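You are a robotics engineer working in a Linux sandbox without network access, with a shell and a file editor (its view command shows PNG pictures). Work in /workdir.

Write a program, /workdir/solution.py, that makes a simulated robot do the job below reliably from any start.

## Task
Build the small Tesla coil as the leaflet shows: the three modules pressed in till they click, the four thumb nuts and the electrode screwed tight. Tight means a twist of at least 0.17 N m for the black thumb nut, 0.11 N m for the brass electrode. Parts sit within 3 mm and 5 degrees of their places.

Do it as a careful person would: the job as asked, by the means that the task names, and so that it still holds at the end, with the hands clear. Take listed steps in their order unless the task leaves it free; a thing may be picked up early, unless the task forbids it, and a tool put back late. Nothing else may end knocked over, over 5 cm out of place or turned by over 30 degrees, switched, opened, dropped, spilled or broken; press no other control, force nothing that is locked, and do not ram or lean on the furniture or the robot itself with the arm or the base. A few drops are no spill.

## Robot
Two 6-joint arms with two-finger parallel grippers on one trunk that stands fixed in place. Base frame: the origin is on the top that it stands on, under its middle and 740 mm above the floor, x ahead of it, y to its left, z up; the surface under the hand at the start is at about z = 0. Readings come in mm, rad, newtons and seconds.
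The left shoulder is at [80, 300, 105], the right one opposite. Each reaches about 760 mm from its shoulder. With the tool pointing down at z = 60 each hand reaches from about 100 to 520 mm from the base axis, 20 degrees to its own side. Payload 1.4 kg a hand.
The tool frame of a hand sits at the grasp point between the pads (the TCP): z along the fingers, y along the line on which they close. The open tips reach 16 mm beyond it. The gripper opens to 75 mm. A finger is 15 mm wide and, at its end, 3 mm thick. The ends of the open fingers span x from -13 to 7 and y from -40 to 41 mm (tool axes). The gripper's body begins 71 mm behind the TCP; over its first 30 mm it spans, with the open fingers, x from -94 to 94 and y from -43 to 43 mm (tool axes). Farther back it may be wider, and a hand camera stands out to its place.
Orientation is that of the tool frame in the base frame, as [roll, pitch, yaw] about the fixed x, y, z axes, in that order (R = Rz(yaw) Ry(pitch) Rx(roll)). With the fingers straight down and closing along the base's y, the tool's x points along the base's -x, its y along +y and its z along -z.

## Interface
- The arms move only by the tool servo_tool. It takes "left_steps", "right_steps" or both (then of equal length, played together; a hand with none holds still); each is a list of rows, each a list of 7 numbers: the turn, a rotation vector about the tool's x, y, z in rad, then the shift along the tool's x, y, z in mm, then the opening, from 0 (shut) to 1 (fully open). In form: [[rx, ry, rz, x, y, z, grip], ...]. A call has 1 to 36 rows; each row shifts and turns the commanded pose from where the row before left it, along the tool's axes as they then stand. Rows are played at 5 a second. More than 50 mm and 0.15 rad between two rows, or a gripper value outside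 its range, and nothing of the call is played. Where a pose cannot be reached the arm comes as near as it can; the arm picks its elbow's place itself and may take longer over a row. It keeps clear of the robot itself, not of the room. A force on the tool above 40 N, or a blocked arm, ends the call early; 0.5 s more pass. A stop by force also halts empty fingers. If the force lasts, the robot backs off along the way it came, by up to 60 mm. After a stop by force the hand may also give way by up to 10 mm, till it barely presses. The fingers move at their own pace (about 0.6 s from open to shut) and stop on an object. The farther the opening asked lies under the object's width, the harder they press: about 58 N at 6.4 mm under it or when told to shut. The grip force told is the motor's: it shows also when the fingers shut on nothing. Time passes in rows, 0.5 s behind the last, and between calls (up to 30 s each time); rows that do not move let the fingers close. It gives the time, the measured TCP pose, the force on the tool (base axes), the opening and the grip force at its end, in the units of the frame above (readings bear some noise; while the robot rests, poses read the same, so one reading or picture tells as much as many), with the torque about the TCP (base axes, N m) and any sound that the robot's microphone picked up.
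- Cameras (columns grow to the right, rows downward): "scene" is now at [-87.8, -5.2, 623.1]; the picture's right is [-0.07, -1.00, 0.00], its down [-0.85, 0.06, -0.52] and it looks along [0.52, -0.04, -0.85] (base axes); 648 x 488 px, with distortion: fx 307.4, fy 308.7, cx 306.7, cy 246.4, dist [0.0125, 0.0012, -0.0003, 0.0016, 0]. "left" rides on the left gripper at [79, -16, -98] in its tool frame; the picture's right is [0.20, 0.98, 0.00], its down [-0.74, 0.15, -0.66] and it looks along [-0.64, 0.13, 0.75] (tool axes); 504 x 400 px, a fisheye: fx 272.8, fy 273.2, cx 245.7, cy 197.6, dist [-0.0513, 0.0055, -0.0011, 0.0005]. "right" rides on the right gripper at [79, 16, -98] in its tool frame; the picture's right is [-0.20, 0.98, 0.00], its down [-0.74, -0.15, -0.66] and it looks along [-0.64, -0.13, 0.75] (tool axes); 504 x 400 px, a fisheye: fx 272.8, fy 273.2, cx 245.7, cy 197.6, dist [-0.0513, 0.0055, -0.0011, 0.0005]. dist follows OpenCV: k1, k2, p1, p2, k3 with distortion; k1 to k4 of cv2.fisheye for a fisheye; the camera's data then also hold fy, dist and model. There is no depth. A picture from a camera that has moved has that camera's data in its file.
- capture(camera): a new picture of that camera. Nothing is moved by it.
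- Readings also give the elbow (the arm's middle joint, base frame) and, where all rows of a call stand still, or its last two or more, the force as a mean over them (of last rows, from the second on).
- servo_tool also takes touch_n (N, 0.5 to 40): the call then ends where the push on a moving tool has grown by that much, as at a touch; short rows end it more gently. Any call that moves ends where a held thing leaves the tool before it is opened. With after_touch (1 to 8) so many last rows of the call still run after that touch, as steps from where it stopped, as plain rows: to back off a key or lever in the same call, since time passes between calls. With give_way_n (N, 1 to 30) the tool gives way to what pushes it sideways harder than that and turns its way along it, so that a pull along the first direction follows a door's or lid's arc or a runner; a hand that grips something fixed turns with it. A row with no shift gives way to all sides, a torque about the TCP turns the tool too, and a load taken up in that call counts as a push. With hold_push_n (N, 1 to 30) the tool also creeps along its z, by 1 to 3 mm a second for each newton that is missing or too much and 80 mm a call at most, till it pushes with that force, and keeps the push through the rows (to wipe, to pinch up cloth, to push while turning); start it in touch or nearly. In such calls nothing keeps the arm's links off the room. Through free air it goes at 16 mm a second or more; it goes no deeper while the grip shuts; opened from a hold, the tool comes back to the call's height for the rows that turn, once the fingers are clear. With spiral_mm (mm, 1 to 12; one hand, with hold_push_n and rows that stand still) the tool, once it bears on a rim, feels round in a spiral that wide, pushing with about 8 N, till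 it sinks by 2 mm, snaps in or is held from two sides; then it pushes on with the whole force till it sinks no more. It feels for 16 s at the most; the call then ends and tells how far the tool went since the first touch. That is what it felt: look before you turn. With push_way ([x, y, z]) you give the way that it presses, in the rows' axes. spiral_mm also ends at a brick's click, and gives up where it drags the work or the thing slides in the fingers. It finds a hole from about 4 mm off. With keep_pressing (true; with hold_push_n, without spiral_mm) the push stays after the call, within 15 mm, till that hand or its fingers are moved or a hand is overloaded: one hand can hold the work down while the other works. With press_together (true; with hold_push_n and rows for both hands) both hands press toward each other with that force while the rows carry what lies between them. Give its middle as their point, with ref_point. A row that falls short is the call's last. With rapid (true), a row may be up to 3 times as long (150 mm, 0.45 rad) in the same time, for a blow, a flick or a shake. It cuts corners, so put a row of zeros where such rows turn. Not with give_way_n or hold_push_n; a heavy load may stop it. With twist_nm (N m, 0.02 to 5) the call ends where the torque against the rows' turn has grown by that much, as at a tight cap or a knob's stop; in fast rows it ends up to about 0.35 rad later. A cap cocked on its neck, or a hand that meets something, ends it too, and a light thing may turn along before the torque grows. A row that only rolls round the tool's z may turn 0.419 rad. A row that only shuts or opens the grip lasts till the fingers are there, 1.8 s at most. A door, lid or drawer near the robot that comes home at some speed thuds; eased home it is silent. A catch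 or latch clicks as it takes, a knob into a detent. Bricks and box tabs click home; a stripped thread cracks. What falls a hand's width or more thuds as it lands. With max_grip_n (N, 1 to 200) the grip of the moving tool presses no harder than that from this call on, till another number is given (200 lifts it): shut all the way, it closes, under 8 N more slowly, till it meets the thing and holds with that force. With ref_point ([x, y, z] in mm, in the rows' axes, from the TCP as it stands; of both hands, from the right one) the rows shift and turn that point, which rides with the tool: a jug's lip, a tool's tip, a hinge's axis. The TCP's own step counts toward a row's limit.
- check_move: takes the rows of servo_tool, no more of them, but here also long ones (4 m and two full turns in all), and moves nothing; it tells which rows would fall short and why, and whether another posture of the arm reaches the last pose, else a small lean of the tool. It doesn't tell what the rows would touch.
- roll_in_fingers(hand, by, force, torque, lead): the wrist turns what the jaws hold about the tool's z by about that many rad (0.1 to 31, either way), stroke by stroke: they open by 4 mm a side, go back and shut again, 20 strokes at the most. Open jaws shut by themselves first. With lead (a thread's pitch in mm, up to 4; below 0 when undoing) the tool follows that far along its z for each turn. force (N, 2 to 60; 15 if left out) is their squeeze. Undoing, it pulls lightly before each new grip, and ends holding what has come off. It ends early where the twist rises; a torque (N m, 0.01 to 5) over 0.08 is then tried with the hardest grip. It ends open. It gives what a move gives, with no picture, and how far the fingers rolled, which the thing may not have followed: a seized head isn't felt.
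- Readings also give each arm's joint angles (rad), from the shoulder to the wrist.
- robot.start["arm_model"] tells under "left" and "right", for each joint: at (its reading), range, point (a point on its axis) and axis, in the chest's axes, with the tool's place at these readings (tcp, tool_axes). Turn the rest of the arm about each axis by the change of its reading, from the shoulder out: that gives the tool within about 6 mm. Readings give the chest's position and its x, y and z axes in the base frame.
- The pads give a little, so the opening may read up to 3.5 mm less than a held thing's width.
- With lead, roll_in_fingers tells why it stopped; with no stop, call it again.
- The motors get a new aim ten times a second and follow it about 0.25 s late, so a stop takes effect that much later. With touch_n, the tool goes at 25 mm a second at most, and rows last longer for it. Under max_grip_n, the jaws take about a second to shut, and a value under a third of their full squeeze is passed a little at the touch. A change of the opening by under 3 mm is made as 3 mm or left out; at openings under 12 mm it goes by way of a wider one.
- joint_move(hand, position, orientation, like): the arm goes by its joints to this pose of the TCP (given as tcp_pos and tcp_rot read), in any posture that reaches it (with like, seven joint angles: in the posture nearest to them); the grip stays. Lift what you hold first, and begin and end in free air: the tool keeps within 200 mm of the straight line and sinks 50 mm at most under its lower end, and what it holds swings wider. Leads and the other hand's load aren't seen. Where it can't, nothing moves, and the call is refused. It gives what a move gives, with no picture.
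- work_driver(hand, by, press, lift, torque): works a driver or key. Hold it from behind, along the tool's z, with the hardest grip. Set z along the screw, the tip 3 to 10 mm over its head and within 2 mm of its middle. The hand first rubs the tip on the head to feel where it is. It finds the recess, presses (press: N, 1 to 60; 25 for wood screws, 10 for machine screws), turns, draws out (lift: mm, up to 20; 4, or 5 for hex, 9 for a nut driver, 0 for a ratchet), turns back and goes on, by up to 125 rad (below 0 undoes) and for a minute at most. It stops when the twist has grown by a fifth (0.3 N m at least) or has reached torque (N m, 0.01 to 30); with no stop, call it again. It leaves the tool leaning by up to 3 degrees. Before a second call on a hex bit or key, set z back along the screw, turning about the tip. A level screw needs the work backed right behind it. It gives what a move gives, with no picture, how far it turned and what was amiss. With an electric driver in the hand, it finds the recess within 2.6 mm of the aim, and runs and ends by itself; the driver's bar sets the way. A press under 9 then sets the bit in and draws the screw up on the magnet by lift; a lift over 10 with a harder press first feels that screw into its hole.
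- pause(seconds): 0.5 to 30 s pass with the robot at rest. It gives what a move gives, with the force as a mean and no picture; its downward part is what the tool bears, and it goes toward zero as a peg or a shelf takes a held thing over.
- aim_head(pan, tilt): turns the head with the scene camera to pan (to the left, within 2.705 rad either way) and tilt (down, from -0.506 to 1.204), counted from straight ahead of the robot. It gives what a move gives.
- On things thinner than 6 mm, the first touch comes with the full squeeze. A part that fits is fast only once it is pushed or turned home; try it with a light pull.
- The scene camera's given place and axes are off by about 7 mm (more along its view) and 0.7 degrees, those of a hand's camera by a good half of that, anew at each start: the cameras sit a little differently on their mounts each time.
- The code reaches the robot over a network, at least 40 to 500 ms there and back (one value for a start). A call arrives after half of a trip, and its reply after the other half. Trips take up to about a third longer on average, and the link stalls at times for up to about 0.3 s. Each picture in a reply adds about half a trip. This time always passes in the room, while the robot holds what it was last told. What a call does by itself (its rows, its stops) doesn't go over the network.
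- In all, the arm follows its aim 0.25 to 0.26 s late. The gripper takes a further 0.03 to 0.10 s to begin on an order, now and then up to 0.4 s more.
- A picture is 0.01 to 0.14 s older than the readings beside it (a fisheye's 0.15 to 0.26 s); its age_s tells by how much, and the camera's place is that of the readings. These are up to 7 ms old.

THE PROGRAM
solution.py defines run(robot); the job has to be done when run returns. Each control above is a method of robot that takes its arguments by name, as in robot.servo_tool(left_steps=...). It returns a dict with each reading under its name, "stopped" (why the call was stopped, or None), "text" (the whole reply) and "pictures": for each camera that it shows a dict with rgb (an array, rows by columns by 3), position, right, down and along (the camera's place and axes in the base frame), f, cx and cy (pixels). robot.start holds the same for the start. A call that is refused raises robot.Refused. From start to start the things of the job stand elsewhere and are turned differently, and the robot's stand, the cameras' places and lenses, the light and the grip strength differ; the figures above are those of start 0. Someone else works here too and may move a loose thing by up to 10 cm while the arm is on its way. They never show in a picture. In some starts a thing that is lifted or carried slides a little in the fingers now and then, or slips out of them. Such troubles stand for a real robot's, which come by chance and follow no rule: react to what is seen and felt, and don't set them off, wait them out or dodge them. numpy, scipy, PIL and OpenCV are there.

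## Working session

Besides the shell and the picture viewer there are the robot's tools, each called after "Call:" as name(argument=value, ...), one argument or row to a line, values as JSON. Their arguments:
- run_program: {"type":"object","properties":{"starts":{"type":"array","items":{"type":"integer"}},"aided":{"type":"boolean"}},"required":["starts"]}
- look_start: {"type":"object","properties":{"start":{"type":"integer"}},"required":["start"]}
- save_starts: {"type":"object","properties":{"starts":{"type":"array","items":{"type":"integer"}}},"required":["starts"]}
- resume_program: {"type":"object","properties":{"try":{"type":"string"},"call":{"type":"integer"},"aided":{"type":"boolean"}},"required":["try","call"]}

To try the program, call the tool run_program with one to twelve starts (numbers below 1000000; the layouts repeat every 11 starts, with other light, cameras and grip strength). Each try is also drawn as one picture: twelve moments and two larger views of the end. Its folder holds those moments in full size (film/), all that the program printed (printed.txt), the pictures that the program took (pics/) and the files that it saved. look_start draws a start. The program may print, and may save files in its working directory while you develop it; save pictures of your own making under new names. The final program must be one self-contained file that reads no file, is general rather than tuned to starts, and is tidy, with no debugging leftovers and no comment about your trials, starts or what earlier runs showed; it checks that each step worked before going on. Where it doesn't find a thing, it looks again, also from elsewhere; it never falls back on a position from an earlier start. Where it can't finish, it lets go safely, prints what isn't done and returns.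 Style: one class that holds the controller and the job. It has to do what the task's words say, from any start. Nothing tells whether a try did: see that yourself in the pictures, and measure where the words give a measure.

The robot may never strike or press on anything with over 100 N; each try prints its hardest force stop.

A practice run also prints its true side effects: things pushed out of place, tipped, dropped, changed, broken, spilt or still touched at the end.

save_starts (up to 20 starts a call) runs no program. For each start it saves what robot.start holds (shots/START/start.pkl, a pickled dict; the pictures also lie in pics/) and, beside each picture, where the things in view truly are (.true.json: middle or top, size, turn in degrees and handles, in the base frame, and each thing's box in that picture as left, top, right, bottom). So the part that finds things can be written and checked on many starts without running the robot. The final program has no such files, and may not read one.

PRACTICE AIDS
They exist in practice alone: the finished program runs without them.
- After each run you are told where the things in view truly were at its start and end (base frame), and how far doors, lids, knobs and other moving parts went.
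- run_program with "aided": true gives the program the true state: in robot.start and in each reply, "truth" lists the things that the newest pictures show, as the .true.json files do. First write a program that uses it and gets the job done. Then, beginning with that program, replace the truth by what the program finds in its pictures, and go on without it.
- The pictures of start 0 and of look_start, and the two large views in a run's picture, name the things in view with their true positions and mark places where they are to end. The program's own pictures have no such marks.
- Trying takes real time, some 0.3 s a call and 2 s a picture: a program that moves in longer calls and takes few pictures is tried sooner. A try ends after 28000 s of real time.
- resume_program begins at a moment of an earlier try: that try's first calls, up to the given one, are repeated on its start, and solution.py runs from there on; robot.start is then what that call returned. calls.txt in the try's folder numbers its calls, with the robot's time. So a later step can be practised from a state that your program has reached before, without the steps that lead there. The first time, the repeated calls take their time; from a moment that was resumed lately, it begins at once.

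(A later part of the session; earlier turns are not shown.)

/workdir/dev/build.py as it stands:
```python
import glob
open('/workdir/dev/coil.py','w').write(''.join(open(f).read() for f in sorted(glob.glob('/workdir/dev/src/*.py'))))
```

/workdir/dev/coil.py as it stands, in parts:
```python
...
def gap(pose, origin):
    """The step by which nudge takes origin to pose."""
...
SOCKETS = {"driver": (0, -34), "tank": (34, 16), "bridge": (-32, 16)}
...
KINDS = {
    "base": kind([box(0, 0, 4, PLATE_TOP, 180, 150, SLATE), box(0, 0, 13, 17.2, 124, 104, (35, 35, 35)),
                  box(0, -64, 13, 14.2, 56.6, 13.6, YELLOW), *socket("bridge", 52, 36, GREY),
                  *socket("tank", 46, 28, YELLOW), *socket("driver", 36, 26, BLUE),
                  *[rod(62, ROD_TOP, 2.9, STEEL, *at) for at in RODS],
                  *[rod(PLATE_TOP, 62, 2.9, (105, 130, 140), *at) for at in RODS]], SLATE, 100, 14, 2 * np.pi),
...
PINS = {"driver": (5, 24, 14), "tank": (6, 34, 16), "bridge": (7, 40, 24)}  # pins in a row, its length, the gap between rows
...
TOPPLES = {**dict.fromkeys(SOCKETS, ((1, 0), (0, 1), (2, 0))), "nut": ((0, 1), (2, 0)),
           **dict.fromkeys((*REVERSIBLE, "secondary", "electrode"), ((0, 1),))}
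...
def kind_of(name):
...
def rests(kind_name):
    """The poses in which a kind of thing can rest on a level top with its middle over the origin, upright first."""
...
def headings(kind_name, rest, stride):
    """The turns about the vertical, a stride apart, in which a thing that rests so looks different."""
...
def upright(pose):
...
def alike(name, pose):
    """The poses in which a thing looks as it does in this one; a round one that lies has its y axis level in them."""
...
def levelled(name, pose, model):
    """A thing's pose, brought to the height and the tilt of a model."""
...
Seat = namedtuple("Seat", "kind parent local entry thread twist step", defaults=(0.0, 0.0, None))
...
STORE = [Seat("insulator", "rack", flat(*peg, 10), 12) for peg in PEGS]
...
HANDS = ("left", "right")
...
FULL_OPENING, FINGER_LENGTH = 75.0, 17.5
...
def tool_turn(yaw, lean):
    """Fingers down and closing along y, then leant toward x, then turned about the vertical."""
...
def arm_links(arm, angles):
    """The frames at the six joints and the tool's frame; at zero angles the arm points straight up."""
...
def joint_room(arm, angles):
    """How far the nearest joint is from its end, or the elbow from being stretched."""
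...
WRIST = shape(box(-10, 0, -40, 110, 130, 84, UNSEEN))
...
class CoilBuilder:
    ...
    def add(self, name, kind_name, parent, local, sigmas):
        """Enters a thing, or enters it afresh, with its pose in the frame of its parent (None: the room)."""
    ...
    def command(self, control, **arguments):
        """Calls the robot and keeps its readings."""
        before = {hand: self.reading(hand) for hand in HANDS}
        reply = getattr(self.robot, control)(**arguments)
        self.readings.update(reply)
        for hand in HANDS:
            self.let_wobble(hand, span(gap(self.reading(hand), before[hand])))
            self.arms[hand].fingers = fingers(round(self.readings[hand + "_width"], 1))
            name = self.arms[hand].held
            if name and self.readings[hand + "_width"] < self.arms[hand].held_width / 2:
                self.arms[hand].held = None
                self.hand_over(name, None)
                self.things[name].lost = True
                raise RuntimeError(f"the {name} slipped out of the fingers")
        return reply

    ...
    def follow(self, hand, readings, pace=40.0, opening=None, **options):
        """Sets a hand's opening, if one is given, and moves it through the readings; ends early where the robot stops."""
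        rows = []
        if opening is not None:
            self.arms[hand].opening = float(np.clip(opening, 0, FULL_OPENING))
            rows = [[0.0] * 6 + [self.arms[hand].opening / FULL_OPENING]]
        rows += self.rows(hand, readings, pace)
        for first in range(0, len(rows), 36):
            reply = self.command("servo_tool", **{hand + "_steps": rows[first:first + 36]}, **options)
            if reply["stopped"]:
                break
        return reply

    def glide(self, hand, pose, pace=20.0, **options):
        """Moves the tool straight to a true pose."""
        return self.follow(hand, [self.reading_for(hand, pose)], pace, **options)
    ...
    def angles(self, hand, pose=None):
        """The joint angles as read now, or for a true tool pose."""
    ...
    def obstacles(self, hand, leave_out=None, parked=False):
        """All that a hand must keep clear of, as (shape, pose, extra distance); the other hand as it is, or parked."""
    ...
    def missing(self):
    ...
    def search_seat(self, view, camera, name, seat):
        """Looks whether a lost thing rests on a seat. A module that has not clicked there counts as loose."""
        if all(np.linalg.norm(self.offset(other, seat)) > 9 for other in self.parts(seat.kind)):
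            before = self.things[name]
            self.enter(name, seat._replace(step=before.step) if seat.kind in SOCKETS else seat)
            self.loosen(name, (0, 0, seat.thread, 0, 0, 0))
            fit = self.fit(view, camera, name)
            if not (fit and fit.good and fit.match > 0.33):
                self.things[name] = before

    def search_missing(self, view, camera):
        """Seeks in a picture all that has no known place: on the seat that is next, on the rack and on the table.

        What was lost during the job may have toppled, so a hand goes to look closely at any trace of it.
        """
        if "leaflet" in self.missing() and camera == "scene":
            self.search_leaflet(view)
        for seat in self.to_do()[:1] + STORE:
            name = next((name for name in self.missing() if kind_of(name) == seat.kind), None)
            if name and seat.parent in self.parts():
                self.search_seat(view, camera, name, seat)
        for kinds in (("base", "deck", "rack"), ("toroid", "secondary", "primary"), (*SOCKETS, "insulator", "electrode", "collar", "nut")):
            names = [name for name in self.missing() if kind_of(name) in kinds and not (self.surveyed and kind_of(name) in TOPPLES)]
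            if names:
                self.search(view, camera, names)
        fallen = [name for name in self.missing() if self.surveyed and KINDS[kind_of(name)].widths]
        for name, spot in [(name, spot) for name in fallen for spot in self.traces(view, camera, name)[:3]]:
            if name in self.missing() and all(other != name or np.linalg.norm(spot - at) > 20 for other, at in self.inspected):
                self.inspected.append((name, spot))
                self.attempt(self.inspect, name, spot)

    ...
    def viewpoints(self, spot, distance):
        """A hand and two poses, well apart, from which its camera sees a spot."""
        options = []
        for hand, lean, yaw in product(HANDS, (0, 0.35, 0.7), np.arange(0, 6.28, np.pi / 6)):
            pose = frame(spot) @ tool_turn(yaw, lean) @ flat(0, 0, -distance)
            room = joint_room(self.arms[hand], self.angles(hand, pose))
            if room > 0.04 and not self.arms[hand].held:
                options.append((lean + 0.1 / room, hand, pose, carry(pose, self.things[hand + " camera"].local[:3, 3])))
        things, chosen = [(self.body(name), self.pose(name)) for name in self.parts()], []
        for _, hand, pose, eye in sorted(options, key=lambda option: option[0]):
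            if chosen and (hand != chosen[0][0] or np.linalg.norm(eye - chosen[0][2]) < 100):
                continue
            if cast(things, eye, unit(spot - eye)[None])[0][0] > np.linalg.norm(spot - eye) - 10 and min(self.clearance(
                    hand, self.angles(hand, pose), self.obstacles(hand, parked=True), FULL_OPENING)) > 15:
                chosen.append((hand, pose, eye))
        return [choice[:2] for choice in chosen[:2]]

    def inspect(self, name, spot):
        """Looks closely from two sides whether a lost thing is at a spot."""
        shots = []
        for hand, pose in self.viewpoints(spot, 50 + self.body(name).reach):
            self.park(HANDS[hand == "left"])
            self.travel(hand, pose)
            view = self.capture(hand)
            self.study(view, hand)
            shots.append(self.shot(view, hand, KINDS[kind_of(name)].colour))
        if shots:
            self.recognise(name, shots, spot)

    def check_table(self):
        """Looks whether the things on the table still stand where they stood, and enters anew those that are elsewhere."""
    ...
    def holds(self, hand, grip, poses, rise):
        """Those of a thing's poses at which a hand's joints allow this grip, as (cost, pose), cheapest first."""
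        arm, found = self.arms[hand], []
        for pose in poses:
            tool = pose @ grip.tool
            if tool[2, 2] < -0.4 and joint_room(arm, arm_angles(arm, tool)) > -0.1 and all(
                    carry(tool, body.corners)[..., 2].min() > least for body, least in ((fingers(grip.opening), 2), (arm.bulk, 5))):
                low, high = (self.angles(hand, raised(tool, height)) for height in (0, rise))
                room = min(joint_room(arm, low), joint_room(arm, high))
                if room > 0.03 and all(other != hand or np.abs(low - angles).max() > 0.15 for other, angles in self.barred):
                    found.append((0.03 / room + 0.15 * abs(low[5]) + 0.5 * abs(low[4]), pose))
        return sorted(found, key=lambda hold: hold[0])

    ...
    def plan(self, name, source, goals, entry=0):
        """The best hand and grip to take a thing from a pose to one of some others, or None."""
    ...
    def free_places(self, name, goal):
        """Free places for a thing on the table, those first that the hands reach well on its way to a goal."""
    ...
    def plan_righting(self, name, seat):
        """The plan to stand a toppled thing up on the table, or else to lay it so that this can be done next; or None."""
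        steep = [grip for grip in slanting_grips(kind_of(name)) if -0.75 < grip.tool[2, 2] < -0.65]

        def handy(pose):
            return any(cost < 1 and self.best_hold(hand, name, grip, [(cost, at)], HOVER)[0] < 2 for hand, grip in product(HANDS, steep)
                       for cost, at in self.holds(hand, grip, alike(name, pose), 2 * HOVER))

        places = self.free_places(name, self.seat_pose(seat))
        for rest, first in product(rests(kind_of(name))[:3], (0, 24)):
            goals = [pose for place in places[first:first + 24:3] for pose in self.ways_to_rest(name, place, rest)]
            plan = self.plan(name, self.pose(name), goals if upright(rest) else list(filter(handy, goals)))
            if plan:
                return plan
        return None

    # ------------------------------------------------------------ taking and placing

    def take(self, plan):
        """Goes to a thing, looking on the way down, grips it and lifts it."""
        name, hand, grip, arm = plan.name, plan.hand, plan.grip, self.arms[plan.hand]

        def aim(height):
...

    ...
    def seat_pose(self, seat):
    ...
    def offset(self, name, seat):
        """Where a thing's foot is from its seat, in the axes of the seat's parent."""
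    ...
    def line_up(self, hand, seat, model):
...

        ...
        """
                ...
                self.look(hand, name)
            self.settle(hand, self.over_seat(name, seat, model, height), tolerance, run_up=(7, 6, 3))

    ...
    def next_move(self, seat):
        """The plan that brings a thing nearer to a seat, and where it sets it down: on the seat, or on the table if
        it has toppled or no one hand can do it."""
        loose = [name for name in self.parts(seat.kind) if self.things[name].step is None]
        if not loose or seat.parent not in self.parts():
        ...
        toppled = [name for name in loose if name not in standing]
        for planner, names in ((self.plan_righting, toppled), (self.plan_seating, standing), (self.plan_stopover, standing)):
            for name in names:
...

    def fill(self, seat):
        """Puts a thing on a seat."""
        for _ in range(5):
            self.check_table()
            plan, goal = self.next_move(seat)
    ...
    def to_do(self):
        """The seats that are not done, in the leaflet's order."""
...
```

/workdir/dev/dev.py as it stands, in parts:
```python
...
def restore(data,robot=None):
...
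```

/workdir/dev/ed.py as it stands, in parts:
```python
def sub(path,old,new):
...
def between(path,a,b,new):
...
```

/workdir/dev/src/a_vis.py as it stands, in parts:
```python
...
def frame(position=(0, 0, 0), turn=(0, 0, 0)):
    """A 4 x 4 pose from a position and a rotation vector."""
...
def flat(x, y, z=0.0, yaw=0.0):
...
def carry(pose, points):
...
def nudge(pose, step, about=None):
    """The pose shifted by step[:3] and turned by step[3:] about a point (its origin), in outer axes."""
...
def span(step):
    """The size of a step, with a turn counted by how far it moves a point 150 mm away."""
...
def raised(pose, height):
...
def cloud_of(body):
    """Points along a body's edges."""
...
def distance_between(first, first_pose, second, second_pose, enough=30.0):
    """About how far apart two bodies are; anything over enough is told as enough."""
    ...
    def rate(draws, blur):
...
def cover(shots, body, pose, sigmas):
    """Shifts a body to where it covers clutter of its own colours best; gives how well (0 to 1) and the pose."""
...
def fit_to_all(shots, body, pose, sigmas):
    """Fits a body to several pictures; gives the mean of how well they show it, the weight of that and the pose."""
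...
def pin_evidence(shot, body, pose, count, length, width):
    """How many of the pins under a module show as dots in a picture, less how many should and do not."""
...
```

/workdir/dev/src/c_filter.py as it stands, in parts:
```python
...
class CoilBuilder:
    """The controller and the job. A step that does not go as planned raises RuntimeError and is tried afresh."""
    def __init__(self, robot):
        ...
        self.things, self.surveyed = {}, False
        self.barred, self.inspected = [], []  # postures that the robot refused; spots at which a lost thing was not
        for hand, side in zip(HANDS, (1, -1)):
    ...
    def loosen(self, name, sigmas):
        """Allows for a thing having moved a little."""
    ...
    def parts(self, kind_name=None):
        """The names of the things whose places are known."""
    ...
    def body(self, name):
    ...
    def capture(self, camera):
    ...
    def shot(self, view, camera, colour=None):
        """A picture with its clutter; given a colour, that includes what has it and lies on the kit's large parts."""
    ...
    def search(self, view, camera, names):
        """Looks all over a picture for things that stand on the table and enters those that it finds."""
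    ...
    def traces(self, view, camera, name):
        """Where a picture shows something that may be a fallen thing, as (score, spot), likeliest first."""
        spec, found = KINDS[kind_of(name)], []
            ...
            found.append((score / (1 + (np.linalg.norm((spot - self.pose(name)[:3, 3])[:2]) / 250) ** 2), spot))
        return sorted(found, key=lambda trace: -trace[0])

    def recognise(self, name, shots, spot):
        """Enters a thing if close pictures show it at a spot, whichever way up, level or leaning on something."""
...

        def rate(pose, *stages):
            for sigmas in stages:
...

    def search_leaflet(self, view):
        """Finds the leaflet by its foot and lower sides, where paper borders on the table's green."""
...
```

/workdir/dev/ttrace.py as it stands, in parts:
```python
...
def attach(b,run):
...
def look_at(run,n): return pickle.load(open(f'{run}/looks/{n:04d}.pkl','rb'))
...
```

```bash
cd /workdir; cat dev/src/f_screw.py; cat dev/dev.py; cat solution.py
```

```text
    # ------------------------------------------------------------ screwing

    def plan_steadying(self, hand, name):
        """The tool's pose in the secondary's frame from which a hand holds it under the toroid."""
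        obstacles, best = self.obstacles(hand, name) + [(TABLE_TOP, np.eye(4), 0)], (np.inf, None)
        for yaw, height, lean in product(np.arange(0, 6.28, np.pi / 18), (42, 48), np.radians((84, 89))):
            tool = flat(0, 0, height) @ tool_turn(yaw, lean) @ flat(0, 0, -10)
            ends = [self.angles(hand, self.pose(name) @ tool @ flat(0, 0, -back)) for back in np.linspace(0, STAND_OFF, 4)]
            room = min(joint_room(self.arms[hand], angles) for angles in ends)
            cost = 0.1 / room + 0.3 * abs(ends[0][4])
            if room > 0.04 and cost < best[0]:
                least, own = np.min([self.clearance(hand, angles, obstacles, 60) for angles in ends], axis=0)
                cost += 10 / least + max(20 - own, 0) / 5 if least > 1 else np.inf
                best = min(best, (cost, tool), key=lambda option: option[0])
        if best[1] is None:
            raise RuntimeError(f"the {hand} hand cannot hold the {name}")
        return best[1]

    def steady(self, hand, name):
        """Holds the secondary from the side, for it would turn with the electrode."""
        tool = self.plan_steadying(hand, name)
        self.arms[hand].opening = 60.0
        self.travel(hand, self.pose(name) @ tool @ flat(0, 0, -STAND_OFF))
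        for back, tolerance in ((42, 2.5), (0, 1.8), (0, 1.2)):
            self.confirm(hand, name)
            self.settle(hand, self.pose(name) @ tool @ flat(0, 0, -back), tolerance, touch_n=15)
        self.follow(hand, [], opening=0, max_grip_n=30)
        self.check_grip(hand, name, KINDS[name].widths[0])
        self.loosen(name, (0.5, 0.5, 0.3, 0.02, 0.02, 0))

    def back_away(self, hand):
        self.glide(hand, self.pose(hand) @ flat(0, 0, -STAND_OFF), opening=60)

    def plan_strokes(self, name, seat, hands):
        """The hand, the grip and the longest run of spins through which it can turn a thing on its seat."""
        pose, spins, options = self.seat_pose(seat), np.arange(2 * np.pi, -2 * np.pi, -np.pi / 24), []

        def longest(free):
            runs = [[k for k, _ in run] for good, run in groupby(enumerate(free), lambda entry: entry[1]) if good]
            return max(runs, key=len, default=[])

        for hand, grip in product(hands, grips(seat.kind)):
            ends = [[self.angles(hand, pose @ flat(0, 0, height, spin) @ grip.tool) for height in (0, 10)] for spin in spins[:48]] * 2
            run = longest([min(joint_room(self.arms[hand], angles) for angles in pair) > 0.06 for pair in ends])
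            options.append((len(run) / (1 + grip.cost), hand, grip, run, ends))
        best = SimpleNamespace(worth=0)
        for most, hand, grip, run, ends in sorted(options, key=lambda option: -option[0]):
            if most > best.worth:
                obstacles = [(body, at, min(extra, 10)) for body, at, extra in self.obstacles(hand, name, parked=len(hands) > 1)]
                rooms = [self.clearance(hand, ends[k][0], obstacles, grip.width + 12) for k in run]
                run = [run[k] for k in longest([least > 0 and own > 15 for least, own in rooms])]
                if len(run) / (1 + grip.cost) > best.worth:
                    best = SimpleNamespace(worth=len(run) / (1 + grip.cost), hand=hand, grip=grip, spins=spins[run])
        if best.worth < 2:
            raise RuntimeError(f"no hand can turn the {name}")
        best.back = flat(0, 0, KINDS[seat.kind].tips - self.body(name).high[2] - 18)
        best.entry = max(best.spins, key=lambda spin: min(0.3, joint_room(
            self.arms[best.hand], self.angles(best.hand, self.over_thread(name, seat, best.grip, spin) @ best.back))))
        return best

    def over_thread(self, name, seat, grip, spin):
        """The tool's pose that grips a thing on its thread, spun about that."""
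        return self.seat_pose(seat) @ flat(0, 0, max(self.offset(name, seat)[2], 0), spin) @ grip.tool

    def turn_tight(self, name, seat, plan):
        """Turns a thing down its thread, stroke by stroke, till it holds against the seat's twist."""
        hand, grip, (first, last), thing = plan.hand, plan.grip, plan.spins[[0, -1]], self.things[name]

        def spin_now():
            spin = yaw_of(inverse(self.seat_pose(seat)) @ self.pose(hand) @ inverse(grip.tool))
            return (first + last) / 2 + wrap(spin - (first + last) / 2)

        def sweep(spin, stride, **options):
            spins = np.linspace(spin_now(), spin, int(abs(spin - spin_now()) / stride) + 2)[1:]
            poses = [self.over_thread(name, seat, grip, spin) for spin in spins]
            return self.follow(hand, [self.reading_for(hand, pose) for pose in poses], 140.0, rapid=True, **options)

        snug = False
        for stroke in range(int(2 * np.pi * (seat.thread + 2) / PITCH / (first - last)) + 6):
            sweep(first, 0.4, opening=grip.width + 14)
            if stroke % 3 == 0 or snug:
                self.loosen(name, (0.1, 0.1, 0.4, 0, 0, 0))
                self.look(hand, name)
                self.settle(hand, self.over_thread(name, seat, grip, first), 1.8)
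            if snug:
                reply = sweep(max(first - 0.7, last), 0.025, opening=0, max_grip_n=200, twist_nm=seat.twist)
            else:
                reply = sweep(last, 0.3, opening=0, max_grip_n=35, twist_nm=0.15 + 0.15 * seat.twist)
            self.check_grip(hand, name, grip.width)
            thing.local[2, 3] = max(thing.local[2, 3] - (first - spin_now()) * PITCH / (2 * np.pi), seat.local[2, 3])
            thing.turns += (first - spin_now()) / (2 * np.pi)
            stiff, twist = "torque" in (reply["stopped"] or ""), reply[hand + "_moment"][2]
            down = self.offset(name, seat)[2] < seat.thread / 2 + 0.7 or thing.turns * PITCH > seat.thread / 2
            thing.done = snug and down and (stiff or twist > seat.twist + 0.05)
            if thing.done:
                break
            snug = stiff or twist > 0.14
        sweep(plan.entry, 0.4, opening=grip.width + 14)
        self.glide(hand, self.pose(hand) @ plan.back)
        if not thing.done:
            raise RuntimeError(f"the {name} does not get tight")

    def screw(self, seat):
        """Screws the thing on a seat tight."""
        name = self.on_seat(seat)
        plan = self.plan_strokes(name, seat, HANDS)
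        hand, other, loose_parent = plan.hand, HANDS[plan.hand == "left"], seat.parent == "secondary"
        self.park(other)
        self.arms[hand].opening = plan.grip.width + 14
        if loose_parent:
            self.travel(hand, self.over_thread(name, seat, plan.grip, plan.entry) @ plan.back)
            self.steady(other, seat.parent)
            plan = self.plan_strokes(name, seat, [hand])
        self.travel(hand, self.over_thread(name, seat, plan.grip, plan.entry) @ plan.back)
        self.confirm(hand, name)
        self.settle(hand, self.over_thread(name, seat, plan.grip, plan.entry), 1.8, touch_n=15)
        self.turn_tight(name, seat, plan)
        if loose_parent:
            self.back_away(other)

    # ------------------------------------------------------------ the job

    def free_hands(self):
        """Opens the fingers, unless they carry something, and draws the hands back a little."""
        for hand, arm in self.arms.items():
            pose = self.pose(hand)
            if pose[2, 3] < 300 and pose[2, 2] > -0.25 and not arm.held:
                self.back_away(hand)
            elif pose[2, 3] < 300:
                opening = None if arm.held else max(arm.opening, self.readings[hand + "_width"] + 14 * (arm.opening == 0))
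                self.glide(hand, raised(pose, 25), opening=opening)

    def attempt(self, action, *arguments):
        """Runs an action, and frees the hands if it meets a setback. Tells whether it went well."""
        try:
            action(*arguments)
            return True
        except (RuntimeError, self.robot.Refused) as setback:
            self.report(f"Setback: {setback}.")
        with suppress(RuntimeError, self.robot.Refused):
            self.free_hands()
        return False

    def report(self, text):
        print(text)

    def to_do(self):
        """The seats that are not done, in the leaflet's order."""
        return [seat for seat in SEATS if not (self.on_seat(seat) and self.things[self.on_seat(seat)].done)]

    def empty_hands(self):
        for hand, arm in self.arms.items():
            if arm.held:
                self.put_down(hand)

    def advance(self):
        """Goes on with the job from wherever it stands."""
        self.survey()
        self.empty_hands()
        while seats := self.to_do():
            (self.screw if self.on_seat(seats[0]) else self.fill)(seats[0])

    def withdraw(self):
        self.empty_hands()
        for hand in HANDS:
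            self.park(hand)

    def build(self):
        self.raise_hands()
        left = []  # how many seats were not done at each setback
        while not self.attempt(self.advance):
            left.append(len(self.to_do()))
            if len(left) - left.index(min(left)) > 6:
                break
        any(self.attempt(self.withdraw) for _ in range(3))
        undone = [f"{seat.kind} not {'tight' if self.on_seat(seat) else 'in place'}" for seat in self.to_do()]
        self.report("Not done: " + ", ".join(undone) + "." if undone else "The coil is built.")


def run(robot):
    CoilBuilder(robot).build()
"""Development wrapper: logging, overlays, checkpoints."""
import sys,os,pickle,time,copy,traceback
sys.path.insert(0,'/workdir/dev')
import coil
from coil import *
from tdet import overlay,NM
np.set_printoptions(precision=1,suppress=True,linewidth=200)
def f(v,d=1): return '['+' '.join(f'{x:.{d}f}' for x in v)+']'
def g6(s): return f(s[:3])+f(np.degrees(s[3:]))
class Cap(BaseException): pass
class Spy:
    calls,minutes=1200,80
    def __init__(s,robot,n=0): s.r=robot;s.n=n;s.start=robot.start;s.Refused=robot.Refused;s.pic=None;s.truth=None;s.t0=time.time()
    def __getattr__(s,k):
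        fn=getattr(s.r,k)
        def call(**a):
            if s.n>s.calls or time.time()-s.t0>60*s.minutes: raise Cap('cap')
            s.n+=1;r=fn(**a)
            if k=='capture': s.pic=r['pictures'][a['camera']];s.truth=r.get('truth')
            return r
        return call
class Dev(CoilBuilder):
    most_setbacks=7
    def log(s,*a):
        with open('log.txt','a') as o: print(f'#{s.robot.n} t{s.readings["time_s"]:.0f}',*a,file=o)
    def command(s,control,**a):
        hs=[h for h in HANDS if h+'_steps' in a or a.get('hand')==h];before={h:s.reading(h) for h in hs}
        try: return super().command(control,**a)
        finally:
          r=s.robot.last if hasattr(type(s.robot),'last') else s.readings
          for h in hs:
            want=before[h]
            for row in a.get(h+'_steps',[]): want=want@frame(row[3:6],row[:3])
            opts={k:v for k,v in a.items() if 'steps' not in k and k not in('push_way','hand')}
            odd=[k for k in r if not k.startswith(('left_','right_')) and k not in('text','pictures','truth','time_s','chest position','chest axes','head pan, tilt','arm_model')]
            extra={k[-22:]:(r[k][:110] if isinstance(r[k],str) else r[k]) for k in odd if not k.startswith('stopped in') and 'joints allow' not in k and r[k] is not None}
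            s.log(control[:5],h[0],len(a.get(h+'_steps',[])),opts or '','d',g6(gap(s.reading(h),before[h])),'miss',f(gap(s.reading(h),want)[:3]),'F',f(r[h+'_force'],0),'M',f(r[h+'_moment'],2),'w',r[h+'_width'],'g',r[h+'_grasp_force'],extra or '')
          s.readings={k:v for k,v in s.readings.items() if k not in odd}
    def capture(s,camera):
        v=super().capture(camera);s.cur=(v,camera);s.sights=[];s.before=s.state()
        return v
    def state(s):
        d={k:v for k,v in s.__dict__.items() if k not in('robot','cur','before','sights')}
        d['readings']={k:v for k,v in d['readings'].items() if k not in('pictures','text','truth')}
        d['arms']={h:SimpleNamespace(**{k:v for k,v in a.__dict__.items() if k not in('slope','key','pose','fingers','bulk')}) for h,a in d['arms'].items()}
        return pickle.dumps(d)
    def fit(s,view,camera,name,*a):
        t=super().fit(view,camera,name,*a)
        if t is not None: s.sights.append(f"{name[:3]}{name[-1] if name[-1].isdigit() else ''}{'~W' if a else ''}{'' if t.good else '!NO'} m{t.match:.2f} f{t.fill:.2f} n{t.count:.0f} s{t.strain:.1f} {f(t.step[:3])}{f(np.degrees(t.step[3:])) if len(s.sights)<4 else ''}")
        return t
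    def keep(s,names=()):
        v,cam=s.cur;os.makedirs('looks',exist_ok=True)
        pickle.dump(dict(state=s.before,pic=s.robot.pic,cam=cam,names=names,after=s.state(),truth=s.robot.truth),open(f'looks/{s.robot.n:04d}.pkl','wb'))
        s.log('LOOK',cam,*names,':',' | '.join(s.sights))
    def study(s,view,camera,*names):
        r=super().study(view,camera,*names);s.keep(names);return r
    def check_table(s):
        super().check_table();s.sights=[x for x in s.sights if 'NO' in x];s.keep()
    def search_missing(s,view,camera):
        m=s.missing();r=super().search_missing(view,camera)
        if m: s.sights=[];s.keep();s.log('SEARCH missing',s.missing(),'found',[(n,f(s.pose(n)[:3,3],0)) for n in m if n not in s.missing()] if len(m)<5 else '')
    def plan(s,*a,**k):
        t=time.time();p=super().plan(*a,**k)
        s.log('PLAN',a[0],p and (p.hand,f'{p.cost:.1f}','lean',round(np.degrees(np.arccos(-p.grip.tool[2,2]))),'w',p.grip.width,f(np.degrees(s.angles(p.hand,p.take@p.grip.tool)),0),f(np.degrees(s.angles(p.hand,p.put@p.grip.tool)),0)),f'{time.time()-t:.1f}s');return p
    def report(s,text):
        s.log(text);print(f'#{s.robot.n}',text)
        if text.startswith('Setback'):
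            s.most_setbacks-=1
            if s.most_setbacks<0: raise Cap('setbacks')
    def lower(s,hand,seat):
        n=s.arms[hand].held;o=f(s.offset(n,seat));r=super().lower(hand,seat);s.log('LOWER',n,o,'->',f(s.offset(n,seat)),'tilt',f(np.degrees(turn_of(inverse(s.seat_pose(seat))@spun_like(n,s.pose(n),s.seat_pose(seat))))),r);return r
    def plan_strokes(s,*a):
        p=super().plan_strokes(*a);s.log('STROKES',a[0],p.hand,'lean',round(np.degrees(np.arccos(-p.grip.tool[2,2]))),f(np.degrees(p.spins[[0,-1]]),0));return p
    def done(s,what,seat):
        n=s.on_seat(seat);tr=''
        if n and s.robot.truth: tr=sorted(truth(s,kind_of(n)),key=lambda t:np.linalg.norm(t[0][:2]-s.pose(n)[:2,3]))[:1]
        s.checkpoint(f"{what} {seat.step} {n} {f(s.offset(n,seat))} real {(time.time()-s.robot.t0)/60:.1f}min {tr}")
    def fill(s,seat): super().fill(seat);s.done('fill',seat)
    def screw(s,seat): super().screw(seat);s.done('screw',seat)
    def checkpoint(s,tag):
        open(f'ck_{s.robot.n}.pkl','wb').write(s.state());s.log('=====',tag)
    def go(s,fn=None):
        try: (fn or s.build)()
        except Cap as c: print('CAP',c);s.log('CAP',c)
        print(f'calls {s.robot.n} sim {s.readings["time_s"]:.0f}s real {(time.time()-s.robot.t0)/60:.1f}min')
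def restore(data,robot=None):
    b=Dev.__new__(Dev);b.__dict__.update(pickle.loads(data));b.robot=robot;b.sights=[];b.most_setbacks=7
    b.__dict__.setdefault('barred',[]);b.__dict__.setdefault('inspected',[]);b.__dict__.setdefault('surveyed',True);filled=b.__dict__.pop('filled',{})
    for t in b.things.values(): t.__dict__.setdefault('step',None);t.__dict__.setdefault('done',False);t.__dict__.setdefault('turns',0.)
    if 'table' not in b.__dict__: b.table=np.array([(-40,-700),(720,700.)]);b.walls=shape(box(770,0,0,900,100,2000,UNSEEN))
    for k,n in filled.items(): b.things[n].step=k;b.things[n].done=True
    for h,side in zip(HANDS,(1,-1)): b.arms[h].bulk=wrist_and_camera(side);b.arms[h].fingers=fingers(round(b.readings[h+'_width'],1));b.arms[h].__dict__.setdefault('outlooks',0);b.arms[h].__dict__.setdefault('held_width',18)
    return b
def begin(robot,resume=None):
    if resume is None: return Dev(Spy(robot))
    ck=f'/workdir/runs/{resume[0]}/ck_{resume[1]}.pkl'
    b=restore(open(ck,'rb').read() if os.path.exists(ck) else pickle.load(open(f'/workdir/runs/{resume[0]}/looks/{resume[1]:04d}.pkl','rb'))['after'],Spy(robot,resume[1]))
    b.readings.update({k:v for k,v in robot.start.items() if k.startswith(('left_','right_','time'))});return b

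def truth(b,kind):
    return [(t['centre'],t.get('yaw'),{k:v for k,v in t.items() if k not in('name','centre','yaw','size','box')}) for t in b.robot.truth or [] if NM.get(t['name'])==kind]
def tail(n=30,w=260):
    print(''.join(l[:w].rstrip()+'\n' for l in open('log.txt').readlines()[-n:]))
import sys; sys.path.insert(0,'/workdir/dev')
from dropper import *
def run(robot):
    k=start_number();b=Dropper(Spy(robot));b.robot.__dict__.update(calls=800,minutes=58)
    early=([0,1,2,3,5,6,7],range(8,17));late=([8,9,12,13,14,15,16],[0,1,2,10,11])
    b.setup(*{13:early,19:early,15:late,18:late}[k],k)
    b.go()
```

```bash
cd /workdir; cat dev/ed.py; cat dev/drops.py; cat dev/trec.py; cat dev/ttrace.py; cat dev/tstuck.py
```

```text
def sub(path,old,new):
    s=open(path).read(); assert s.count(old)==1,(path,old[:60],s.count(old)); open(path,'w').write(s.replace(old,new))
def between(path,a,b,new):
    s=open(path).read(); i=s.index(a); j=s.index(b,i) if b else len(s); open(path,'w').write(s[:i]+new+s[j:])
A,B,C,D,E,F=[f'/workdir/dev/src/{n}.py' for n in 'a_vis b_parts c_filter d_motion e_job f_screw'.split()]
"""The drop cases of run 029: (run, name, scene call, close calls, true centre, yaw, tilt)."""
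from relook import *
import re
def cases():
    out=[]
    for run in sorted(glob.glob('/workdir/runs/029_start*')):
        for l in open(run+'/log.txt'):
            m=re.match(r'#(\d+) t\d+ DROP (\w+(?: \d)?) (\[.*?\]) (.*)',l)
            if m: out.append(SimpleNamespace(run=run,n=int(m[1]),name=m[2],truth=eval(m[4]),close=[],before=np.array(m[3][1:-1].split(),float)))
            m=re.match(r'#(\d+) t\d+ CLOSE',l)
            if m: out[-1].close.append(int(m[1]))
    return out
def look(c,n):
    D=pickle.load(open(f'{c.run}/looks/{n:04d}.pkl','rb'));b=restore(D['after']);cam=D['cam']
    b.robot=SimpleNamespace(capture=lambda camera:{'pictures':{cam:D['pic']}},n=n,truth=None,pic=None)
    return b,CoilBuilder.capture(b,cam),cam
if __name__=='__main__':
    ims=[]
    for c in cases():
        if not c.close or kind_of(c.name) not in sys.argv[1].split(','): continue
        for n in [c.n]+c.close:
            b,v,cam=look(c,n);p=project(v,carry(inverse(b.pose(cam+' camera')),c.truth[0][0]));S=int(sys.argv[2])//(3 if cam=='scene' else 1)
            im=cv2.getRectSubPix((255*np.clip(v.rgb/255,0,1)**.7).astype(np.uint8),(S,S),tuple(map(float,p)));im=cv2.resize(im,(260,260),interpolation=cv2.INTER_CUBIC)[...,::-1].copy()
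            cv2.putText(im,f'{c.run[-2:]} {n} t{c.truth[0][2]["tilt"]}',(3,14),0,.5,(0,255,255),1);ims.append(im)
    mont(ims,6,'/workdir/v/a.png')
from drops import *
import coil
for i,c in enumerate(cases()):
    if i not in eval(sys.argv[1]) or not c.close or os.environ.get('K') and kind_of(c.name) not in os.environ['K']: continue
    b,v,cam=look(c,c.n);t0=time.time();T=np.array(c.truth[0][0]);S=min(b.traces(v,cam,c.name),key=lambda s:np.linalg.norm(s-T));shots=[]
    for n in c.close:
        b,v,cam=look(c,n);shots.append(b.shot(v,cam,KINDS[kind_of(c.name)].colour))
    got=[]
    def spy(h,key=None,**k):
        if isinstance(h,list) and h and isinstance(h[0],tuple) and len(h[0])==4: got.extend(h)
        return max(h,key=key,**k)
    coil.max=lambda *a,**k: spy(*a,**k) if len(a)==1 and 'key' in k else max(*a,**k)
    b.recognise(c.name,shots,S+np.r_[np.random.default_rng(int(os.environ.get('S',0))).normal(size=2)*4,0]);H=sorted(got,key=lambda h:-h[0]);mid=b.body(c.name).middle
    print(i,c.name,c.truth[0][2]['tilt'],f'{time.time()-t0:.0f}s',' | '.join(f'w{w:.0f} m{m:.2f} up{f(p[2,:3])} h{np.degrees(np.arctan2(p[1,2],p[0,2])):.0f} {f(carry(p,mid)-T,0)}' for w,m,p,l in H[:4]),flush=True)
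"""Trace scores, true and false, in the search pictures of run 031."""
from layouts import *
import glob,re,json
def pictures(run):
    calls=[int(l.split()[0]) for l in open(run+'/calls.txt') if 'capture' in l];return dict(zip(calls,sorted(glob.glob(run+'/pics/*.json'),key=lambda p:int(os.path.basename(p).split('_')[0]))[3:]))
def picture(P): return json.load(open(P))|{'rgb':cv2.imread(P[:-4]+'png')[...,::-1]}
def attach(b,run):
    b.table=table_area(make_view(picture(run+'/pics/000_scene.json')));(_,right),(far,_)=b.table
    b.walls=shape(box(far+50,0,0,900,100,2000,UNSEEN),box(300,right-50,0,900,1400,100,UNSEEN))
def look_at(run,n): return pickle.load(open(f'{run}/looks/{n:04d}.pkl','rb'))
if __name__=='__main__':
  for run in [f'/workdir/runs/031_start{k}' for k in eval(sys.argv[1])]:
    L=open(run+'/log.txt').read().split('\n');looks=sorted(int(p[-8:-4]) for p in glob.glob(run+'/looks/*.pkl'));PP=pictures(run)
    for l in L:
        m=re.match(r'#(\d+) t\d+ Setback: the (.*) slipped',l)
        if not m: continue
        n,name=int(m[1]),m[2];k=next((k for k in range(n,n+8) if 'scene' in PP.get(k,'')),None);nx=next((x for x in looks if x>=k),None) if k else None
        if not nx: continue
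        b=restore(look_at(run,nx)['state']);attach(b,run)
        if not b.things[name].lost: continue
        for h in HANDS: put(b,h,b.rest_pose(h))
        T=[np.array(t['centre']) for x in looks if nx<=x<nx+40 for t in look_at(run,x)['truth'] or [] if NM.get(t['name'])==kind_of(name)][:22]
        at=b.pose(name)[:3,3];T=[t for t in T if all(np.linalg.norm(t[:2]-b.pose(o)[:2,3])>22 for o in b.parts(kind_of(name)))]
        tr=b.traces(make_view(picture(PP[k])),'scene',name)
        print(run[-2:],k,name,'lost at',f(at,0),'true',T[0] if T else None,'|',' '.join(f"{s:.3f}{f(p,0)}{'*' if T and np.linalg.norm(p[:2]-T[0][:2])<35 else ''}" for s,p in tr),flush=True)
import sys; sys.path.insert(0,'/workdir/dev')
from mock import *
def st(run,n):
    b=restore(pickle.load(open(f'runs/{run}/looks/{n:04d}.pkl','rb'))['after']);b.__class__=Mock;b.n=b.t=b.pics=0;b.out=[];b.k=0;b.left=0;b.robot=SimpleNamespace(servo_tool=b.servo,Refused=Refused);return b
if __name__=='__main__':
  for run,n,name in (('031_start13',55,'driver'),('031_start19',40,'driver'),('031_start15',258,'secondary')):
    b=st(run,n);src=b.pose(name);print(run,name,f(src[:3,3]),[(o,round(distance_between(b.body(name),src,b.body(o),b.pose(o),60))) for o in b.parts() if o!=name and distance_between(b.body(name),src,b.body(o),b.pose(o),60)<50])
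    rise=KINDS[name].rise+12
    for h,g in product(HANDS,slanting_grips(name)):
        H=b.holds(h,g,alike(name,src),rise)
        for c,p in H:
            T=p@g.tool;b.arms[h].opening=g.width+16;b.readings[h+'_width']=0;held=b.things[name];held.lost=True
            print('  ',h,'w',g.width,'lean',round(-np.degrees(np.arcsin(T[2,0]))),'side',round(np.degrees(np.arcsin(T[2,1]))),f'c{c:.1f}','best',f'{b.best_hold(h,name,g,[(c,p)],rise)[0]:.1f}',worst(b,h,b.angles(h,T),2));held.lost=False
```

```bash
cd /workdir; cat > /tmp/e1.py <<'EOF'
import sys; sys.path.insert(0,'/workdir/dev')
from ed import *
between(C,'        def rate(pose, *stages):','    def search_leaflet','''        def rate(level, pose, *stages):
            for sigmas in stages:
                pose = cover(shots, body, pose, sigmas)[1]
            match, worth, pose = fit_to_all(shots, body, pose, fine)
            worth += 3 * sum(pin_evidence(shot, body, pose, *PINS[kind_name]) for shot in shots if kind_name in PINS)
            return SimpleNamespace(worth=worth, match=match, pose=pose, level=level)

        def leant(pose, angle, way):
            pose = nudge(pose, angle * np.array((0, 0, 0, np.cos(way), np.sin(way), 0)), carry(pose, body.middle))
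            return raised(pose, floor - carry(pose, cloud_of(body))[:, 2].min())

        levels = [flat(*spot[:2], 0, yaw) @ rest for rest in rests(kind_name) for yaw in headings(kind_name, rest, np.pi / 9)]
        hits = [rate(level, raised(level, floor), rough, fine) for level in levels]
        for angle in (0.6, 0.25):
            first = max(hits, key=lambda hit: hit.worth)
            if first.match < 0.45:
                hits += [rate(first.level, leant(first.pose, angle * min(1, 50 / body.reach), way), rough, 2 * fine, fine)
                         for way in np.arange(0, 6.28, np.pi / 5)]
        best = max(hits, key=lambda hit: hit.worth)
        pose, level = best.pose, levelled(name, best.pose, best.level)
        on_table = abs(carry(pose, body.middle)[2] - carry(level, body.middle)[2]) < 4 and pose[2, :3] @ level[2, :3] > 0.992
        if best.match > 0.3 and best.match * cover(shots, body, pose, np.zeros(6))[0] > 0.17:
            self.add(name, kind_name, None, level if on_table else pose, np.zeros(6))
            self.loosen(name, (0, 0, 0.3, 0.005, 0.005, 0) if on_table else (0, 0, 1.5, 0.04, 0.04, 0))
            self.doubt(name, 3)

''')
sub(C,'''        """Where a picture shows something that may be a fallen thing, as (score, spot), likeliest first."""''','''        """The spots at which a picture shows something that may be a fallen thing, the likeliest first."""''')
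sub(C,'''        return sorted(found, key=lambda trace: -trace[0])''','''        return [spot for score, spot in sorted(found, key=lambda trace: -trace[0]) if score > 0.07]''')
sub(E,'''        """Looks whether a lost thing rests on a seat. A module that has not clicked there counts as loose."""
        if all(np.linalg.norm(self.offset(other, seat)) > 9 for other in self.parts(seat.kind)):
''','''        """Looks whether a thing that was lost over a seat rests on it. A module that has not clicked counts as loose."""
        vacant = all(np.linalg.norm(self.offset(other, seat)) > 9 for other in self.parts(seat.kind))
        if vacant and np.linalg.norm(self.offset(name, seat)[:2]) < 20:
''')
sub(E,'''        for seat in self.to_do()[:1] + STORE:
            name = next((name for name in self.missing() if kind_of(name) == seat.kind), None)
            if name and seat.parent in self.parts():
                self.search_seat(view, camera, name, seat)
        for kinds in (("base", "deck", "rack"), ("toroid", "secondary", "primary"), (*SOCKETS, "insulator", "electrode", "collar", "nut")):
            names = [name for name in self.missing() if kind_of(name) in kinds and not (self.surveyed and kind_of(name) in TOPPLES)]
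            if names:
                self.search(view, camera, names)
        fallen = [name for name in self.missing() if self.surveyed and KINDS[kind_of(name)].widths]
''','''        for seat, name in product(self.to_do()[:1] + STORE, self.missing()):
            if name in self.missing() and kind_of(name) == seat.kind and seat.parent in self.parts():
                self.search_seat(view, camera, name, seat)
        fallen = [name for name in self.missing() if self.surveyed and KINDS[kind_of(name)].widths]
        for kinds in (("base", "deck", "rack"), ("toroid", "secondary", "primary"), (*SOCKETS, "insulator", "electrode", "collar", "nut")):
            names = [name for name in self.missing() if kind_of(name) in kinds and name not in fallen]
            if names:
                self.search(view, camera, names)
''')
sub(E,'''        for hand, lean, yaw in product(HANDS, (0, 0.35, 0.7), np.arange(0, 6.28, np.pi / 6)):
            pose = frame(spot) @ tool_turn(yaw, lean) @ flat(0, 0, -distance)
            room = joint_room(self.arms[hand], self.angles(hand, pose))
            if room > 0.04 and not self.arms[hand].held:
                options.append((lean + 0.1 / room, hand, pose, carry(pose, self.things[hand + " camera"].local[:3, 3])))
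''','''        for hand, back, lean, yaw in product(HANDS, (0, 50, 100), (0, 0.35, 0.7), np.arange(0, 6.28, np.pi / 6)):
            pose = frame(spot) @ tool_turn(yaw, lean) @ flat(0, 0, -distance - back)
            room, eye = joint_room(self.arms[hand], self.angles(hand, pose)), carry(pose, self.things[hand + " camera"].local[:3, 3])
            if room > 0.04 and not self.arms[hand].held:
                options.append((lean + 0.1 / room + back / 30, hand, pose, eye))
''')
sub(E,'''self.obstacles(hand, parked=True), FULL_OPENING)) > 15:''','''self.obstacles(hand, parked=True), self.arms[hand].opening)) > 15:''')
sub(E,'''        shots = []
        for hand, pose in self.viewpoints(spot, 50 + self.body(name).reach):''','''        shots, body = [], self.body(name)
        for hand, pose in self.viewpoints(spot, 50 + max(body.reach, body.high[2] - 10)):''')
sub(E,'''                room = min(joint_room(arm, low), joint_room(arm, high))
                if room > 0.03 and all(other != hand or np.abs(low - angles).max() > 0.15 for other, angles in self.barred):
''','''                room = min(joint_room(arm, low), joint_room(arm, high))
                barred = any(other == hand and np.abs(low - angles).max() < 0.15 for other, angles in self.barred)
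                if room > 0.03 and not barred and carry(arm_links(arm, low)[3], WRIST.corners)[..., 2].min() > 45:
''')
sub(E,'''product(rests(kind_of(name))[:3], (0, 24))''','''product(rests(kind_of(name)), (0, 24))''')
sub(E,'''    # ------------------------------------------------------------ taking and placing
''','''    def plan_clearing(self, name, seat):
        """The plan to move one of a thing's neighbours on the table out of the hand's way, or None."""
        pose = self.pose(name)
        gaps = {other: distance_between(self.body(name), pose, self.body(other), self.pose(other), 45) for other in self.parts()
                if other != name and self.things[other].parent is None and KINDS[kind_of(other)].widths and upright(self.pose(other))}
        for other in sorted((other for other in gaps if gaps[other] < 45), key=gaps.get):
            places = [place for place in self.free_places(other, self.seat_pose(seat)) if np.linalg.norm(gap(place, pose)[:2]) > 130]
            if plan := self.plan(other, self.pose(other), [goal for place in places[:24:3] for goal in alike(other, place)]):
                return plan
        return None

    # ------------------------------------------------------------ taking and placing
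''')
between(E,'        """The plan that brings a thing nearer','        loose = [name','''        """The plan that brings a thing nearer to a seat, and where it sets down what it moves: on the seat, or on the
        table if the thing has toppled, no one hand can do it or a neighbour is in the way."""
''')
between(E,'        for planner, names in ((self.plan_righting','    def fill(self','''        for planner, names in ((self.plan_righting, toppled), (self.plan_seating, standing), (self.plan_stopover, standing),
                               (self.plan_clearing, loose)):
            for name in names:
                if plan := planner(name, seat):
                    return plan, seat if planner == self.plan_seating else Seat(kind_of(plan.name), None, plan.put, 0)
        self.barred.clear()
        raise RuntimeError(f"no hand can take a {seat.kind} to its place")

''')
sub(E,'''        for _ in range(5):
            self.check_table()''','''        for _ in range(7):
            self.check_table()''')
sub(E,'''tolerance, run_up=(7, 6, 3))''','''tolerance, run_up=(7, 6, 3), **guard)''')
sub(E,'''        name = self.arms[hand].held
        for height, tolerance, doubt in ((8, 2.0''','''        name, guard = self.arms[hand].held, {} if seat.parent else {"touch_n": 15}
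        for height, tolerance, doubt in ((8, 2.0''')
sub(D,'''            if reply["stopped"]:
                raise RuntimeError(f"the {hand} hand met something")
            if any("out of reach" in key for key in reply) and span(gap(pose, self.pose(hand))) > 4:
                self.barred.append((hand, self.angles(hand, pose)))
                raise RuntimeError(f"the {hand} hand cannot reach there")
''','''            short = any("out of reach" in key for key in reply) and span(gap(pose, self.pose(hand))) > 4
            if reply["stopped"] or short:
                self.barred.append((hand, self.angles(hand, pose)))
                raise RuntimeError(f"the {hand} hand {'cannot reach there' if short else 'met something'}")
''')
sub(C,"# postures that the robot refused;","# postures that a hand did not get to;")
EOF
python3 /tmp/e1.py && python3 dev/build.py && cat > dev/trec2.py <<'EOF'
from ttrace import *
import time
def shots_of(run,calls,name):
    shots=[]
    for n in calls:
        D=look_at(run,n);b=restore(D['after']);attach(b,run);cam=D['cam'];b.things[name].lost=True
        b.robot=SimpleNamespace(capture=lambda camera:{'pictures':{cam:D['pic']}},n=n,truth=None,pic=None)
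        v=CoilBuilder.capture(b,cam);shots.append(b.shot(v,cam,KINDS[kind_of(name)].colour))
    return b,shots,[t for t in D['truth'] or [] if NM.get(t['name'])==kind_of(name)]
if __name__=='__main__':
  for run,calls,name,spot in (('031_start18',(305,307),'primary',(396,-139,17)),('031_start19',(330,340),'deck',(284,-393,20))):
    b,shots,T=shots_of('/workdir/runs/'+run,calls,name);t0=time.time();b.recognise(name,shots,np.array(spot,float));p=b.pose(name)
    print(run,name,'lost' if b.things[name].lost else 'found',f(carry(p,b.body(name).middle)),'tilt',np.degrees(np.arccos(p[2,2])),T,f'{time.time()-t0:.0f}s')
EOF
cd dev; python3 trec2.py
```

```text
031_start18 primary found [411.2 -140.1 30.2] tilt 39.95863134524837 [{'name': 'red primary coil', 'centre': [418.0, -132.0, 30.0], 'size': [57.0, 57.0, 34.0], 'yaw': -79.0, 'tilt': 41, 'foot_top_z': [-7.0, 66.0]}] 12s
031_start19 deck found [288.8 -387.5 37.7] tilt 9.888249376358523 [{'name': 'brown deck plate', 'centre': [281.0, -388.0, 37.0], 'size': [180.0, 150.0, 31.0], 'yaw': -90.0, 'tilt': 11, 'foot_top_z': [0.0, 75.0]}] 6s
```

```bash
cd /workdir; cat dev/par.sh; (bash dev/par.sh dev/mock.py 11 300 2>&1 | cut -c1-260)
```

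```text
#!/bin/bash
# par.sh script N : runs script on even and odd starts in parallel
export OMP_NUM_THREADS=1 OPENBLAS_NUM_THREADS=1
cd /workdir; timeout 560 python3 $1 "range(0,$2,2)" > /tmp/m0 2>&1 & timeout 560 python3 $1 "range(1,$2,2)" > /tmp/m1 2>&1; wait; cut -c1-${3:-400} /tmp/m0 /tmp/m1
0 calls 536 pics 182 sim 1244 cpu 84 driL tanL briL insL insL insL insL decR nutL l225 nutL l240 (travel 4s) nutL r240 nutL l240 priR secR (stop 5s) colR* (travel 5s) (travel 5s) colR torR eleR <0_483_steady> [41 -3 136 -31 -59 -10] l105 
   The coil is built.
2 calls 538 pics 176 sim 1246 cpu 62 driL tanR briR insR insL insR insL decR nutL r232 nutL r202 nutL r240 nutL l232 priR secR colR torR eleR <2_475_steady> (travel 5s) [-72 8 133 -50 -38 -1] r82 
   The coil is built.
4 calls 526 pics 177 sim 1165 cpu 65 driL tanR briR insR insR insR insR decR nutR (travel 7s) r195 nutL r240 nutR r247 nutL r240 priR secR colR torR eleR <4_463_steady> [-56 16 115 -35 27 3] r82 
   The coil is built.
6 calls 548 pics 179 sim 1179 cpu 87 driR tanR briR insR (travel 5s) insR insR insR decR (travel 8s) nutR (travel 6s) r142 nutR r127 nutR r217 nutL r240 priR secR colR torR (travel 4s) eleR <6_490_steady> [-56 22 107 -31 35 4] r90 
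   The coil is built.
8 calls 602 pics 187 sim 1287 cpu 63 driR tanR briL insR insR insR insL decR nutR r232 nutL r240 nutR r52 nutL r240 priR secR colR (travel 4s) torR (travel 5s) eleR <8_539_steady> [-57 15 117 -34 33 4] r82 
   The coil is built.
10 calls 521 pics 174 sim 1224 cpu 85 driL tanR briL insL insL insL (travel 19s) insL decR nutL r225 nutL l232 (travel 5s) nutL r240 nutL l240 priR secR colR torR eleR <10_468_steady> [-40 4 129 -34 50 7] r105 
   The coil is built.
1 calls 588 pics 185 sim 1243 cpu 59 driR tanR briR insR insR insR insL decR nutR r225 nutL r240 nutR r60 nutL r247 priR secR colR torR eleR <1_525_steady> [-57 18 112 -33 35 4] r82 
   The coil is built.
3 calls 546 pics 179 sim 1183 cpu 70 driR tanR briR (travel 6s) insR insR insR insR decR nutR r97 nutR r240 nutR r247 nutL r232 priR secR colR torR eleR <3_488_steady> [-53 21 108 -33 28 3] r90 
   The coil is built.
5 calls 537 pics 177 sim 1203 cpu 60 driR tanR briR insR insL insL insL decR nutL r142 nutL l232 (travel 5s) nutL r247 nutL l232 priR secR colR torR eleR <5_479_steady> [-45 3 131 -36 42 5] r90 
   The coil is built.
7 calls 525 pics 176 sim 1192 cpu 48 driL tanL briL insL insL insL insL decL nutL l232 nutL l232 nutL l232 nutL l247 priR secL colL torR eleL <7_462_steady> [55 9 124 -37 -25 -3] l82 
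   The coil is built.
9 calls 531 pics 182 sim 1191 cpu 84 driL tanL (travel 4s) briL insL insL insL insL decR nutL l225 nutL l240 nutL l240 nutL l240 priR secR (stop 20s) colR* colL (travel 4s) torR eleR <9_478_steady> [40 -6 138 -32 -57 -9] l105 
   The coil is built.
```

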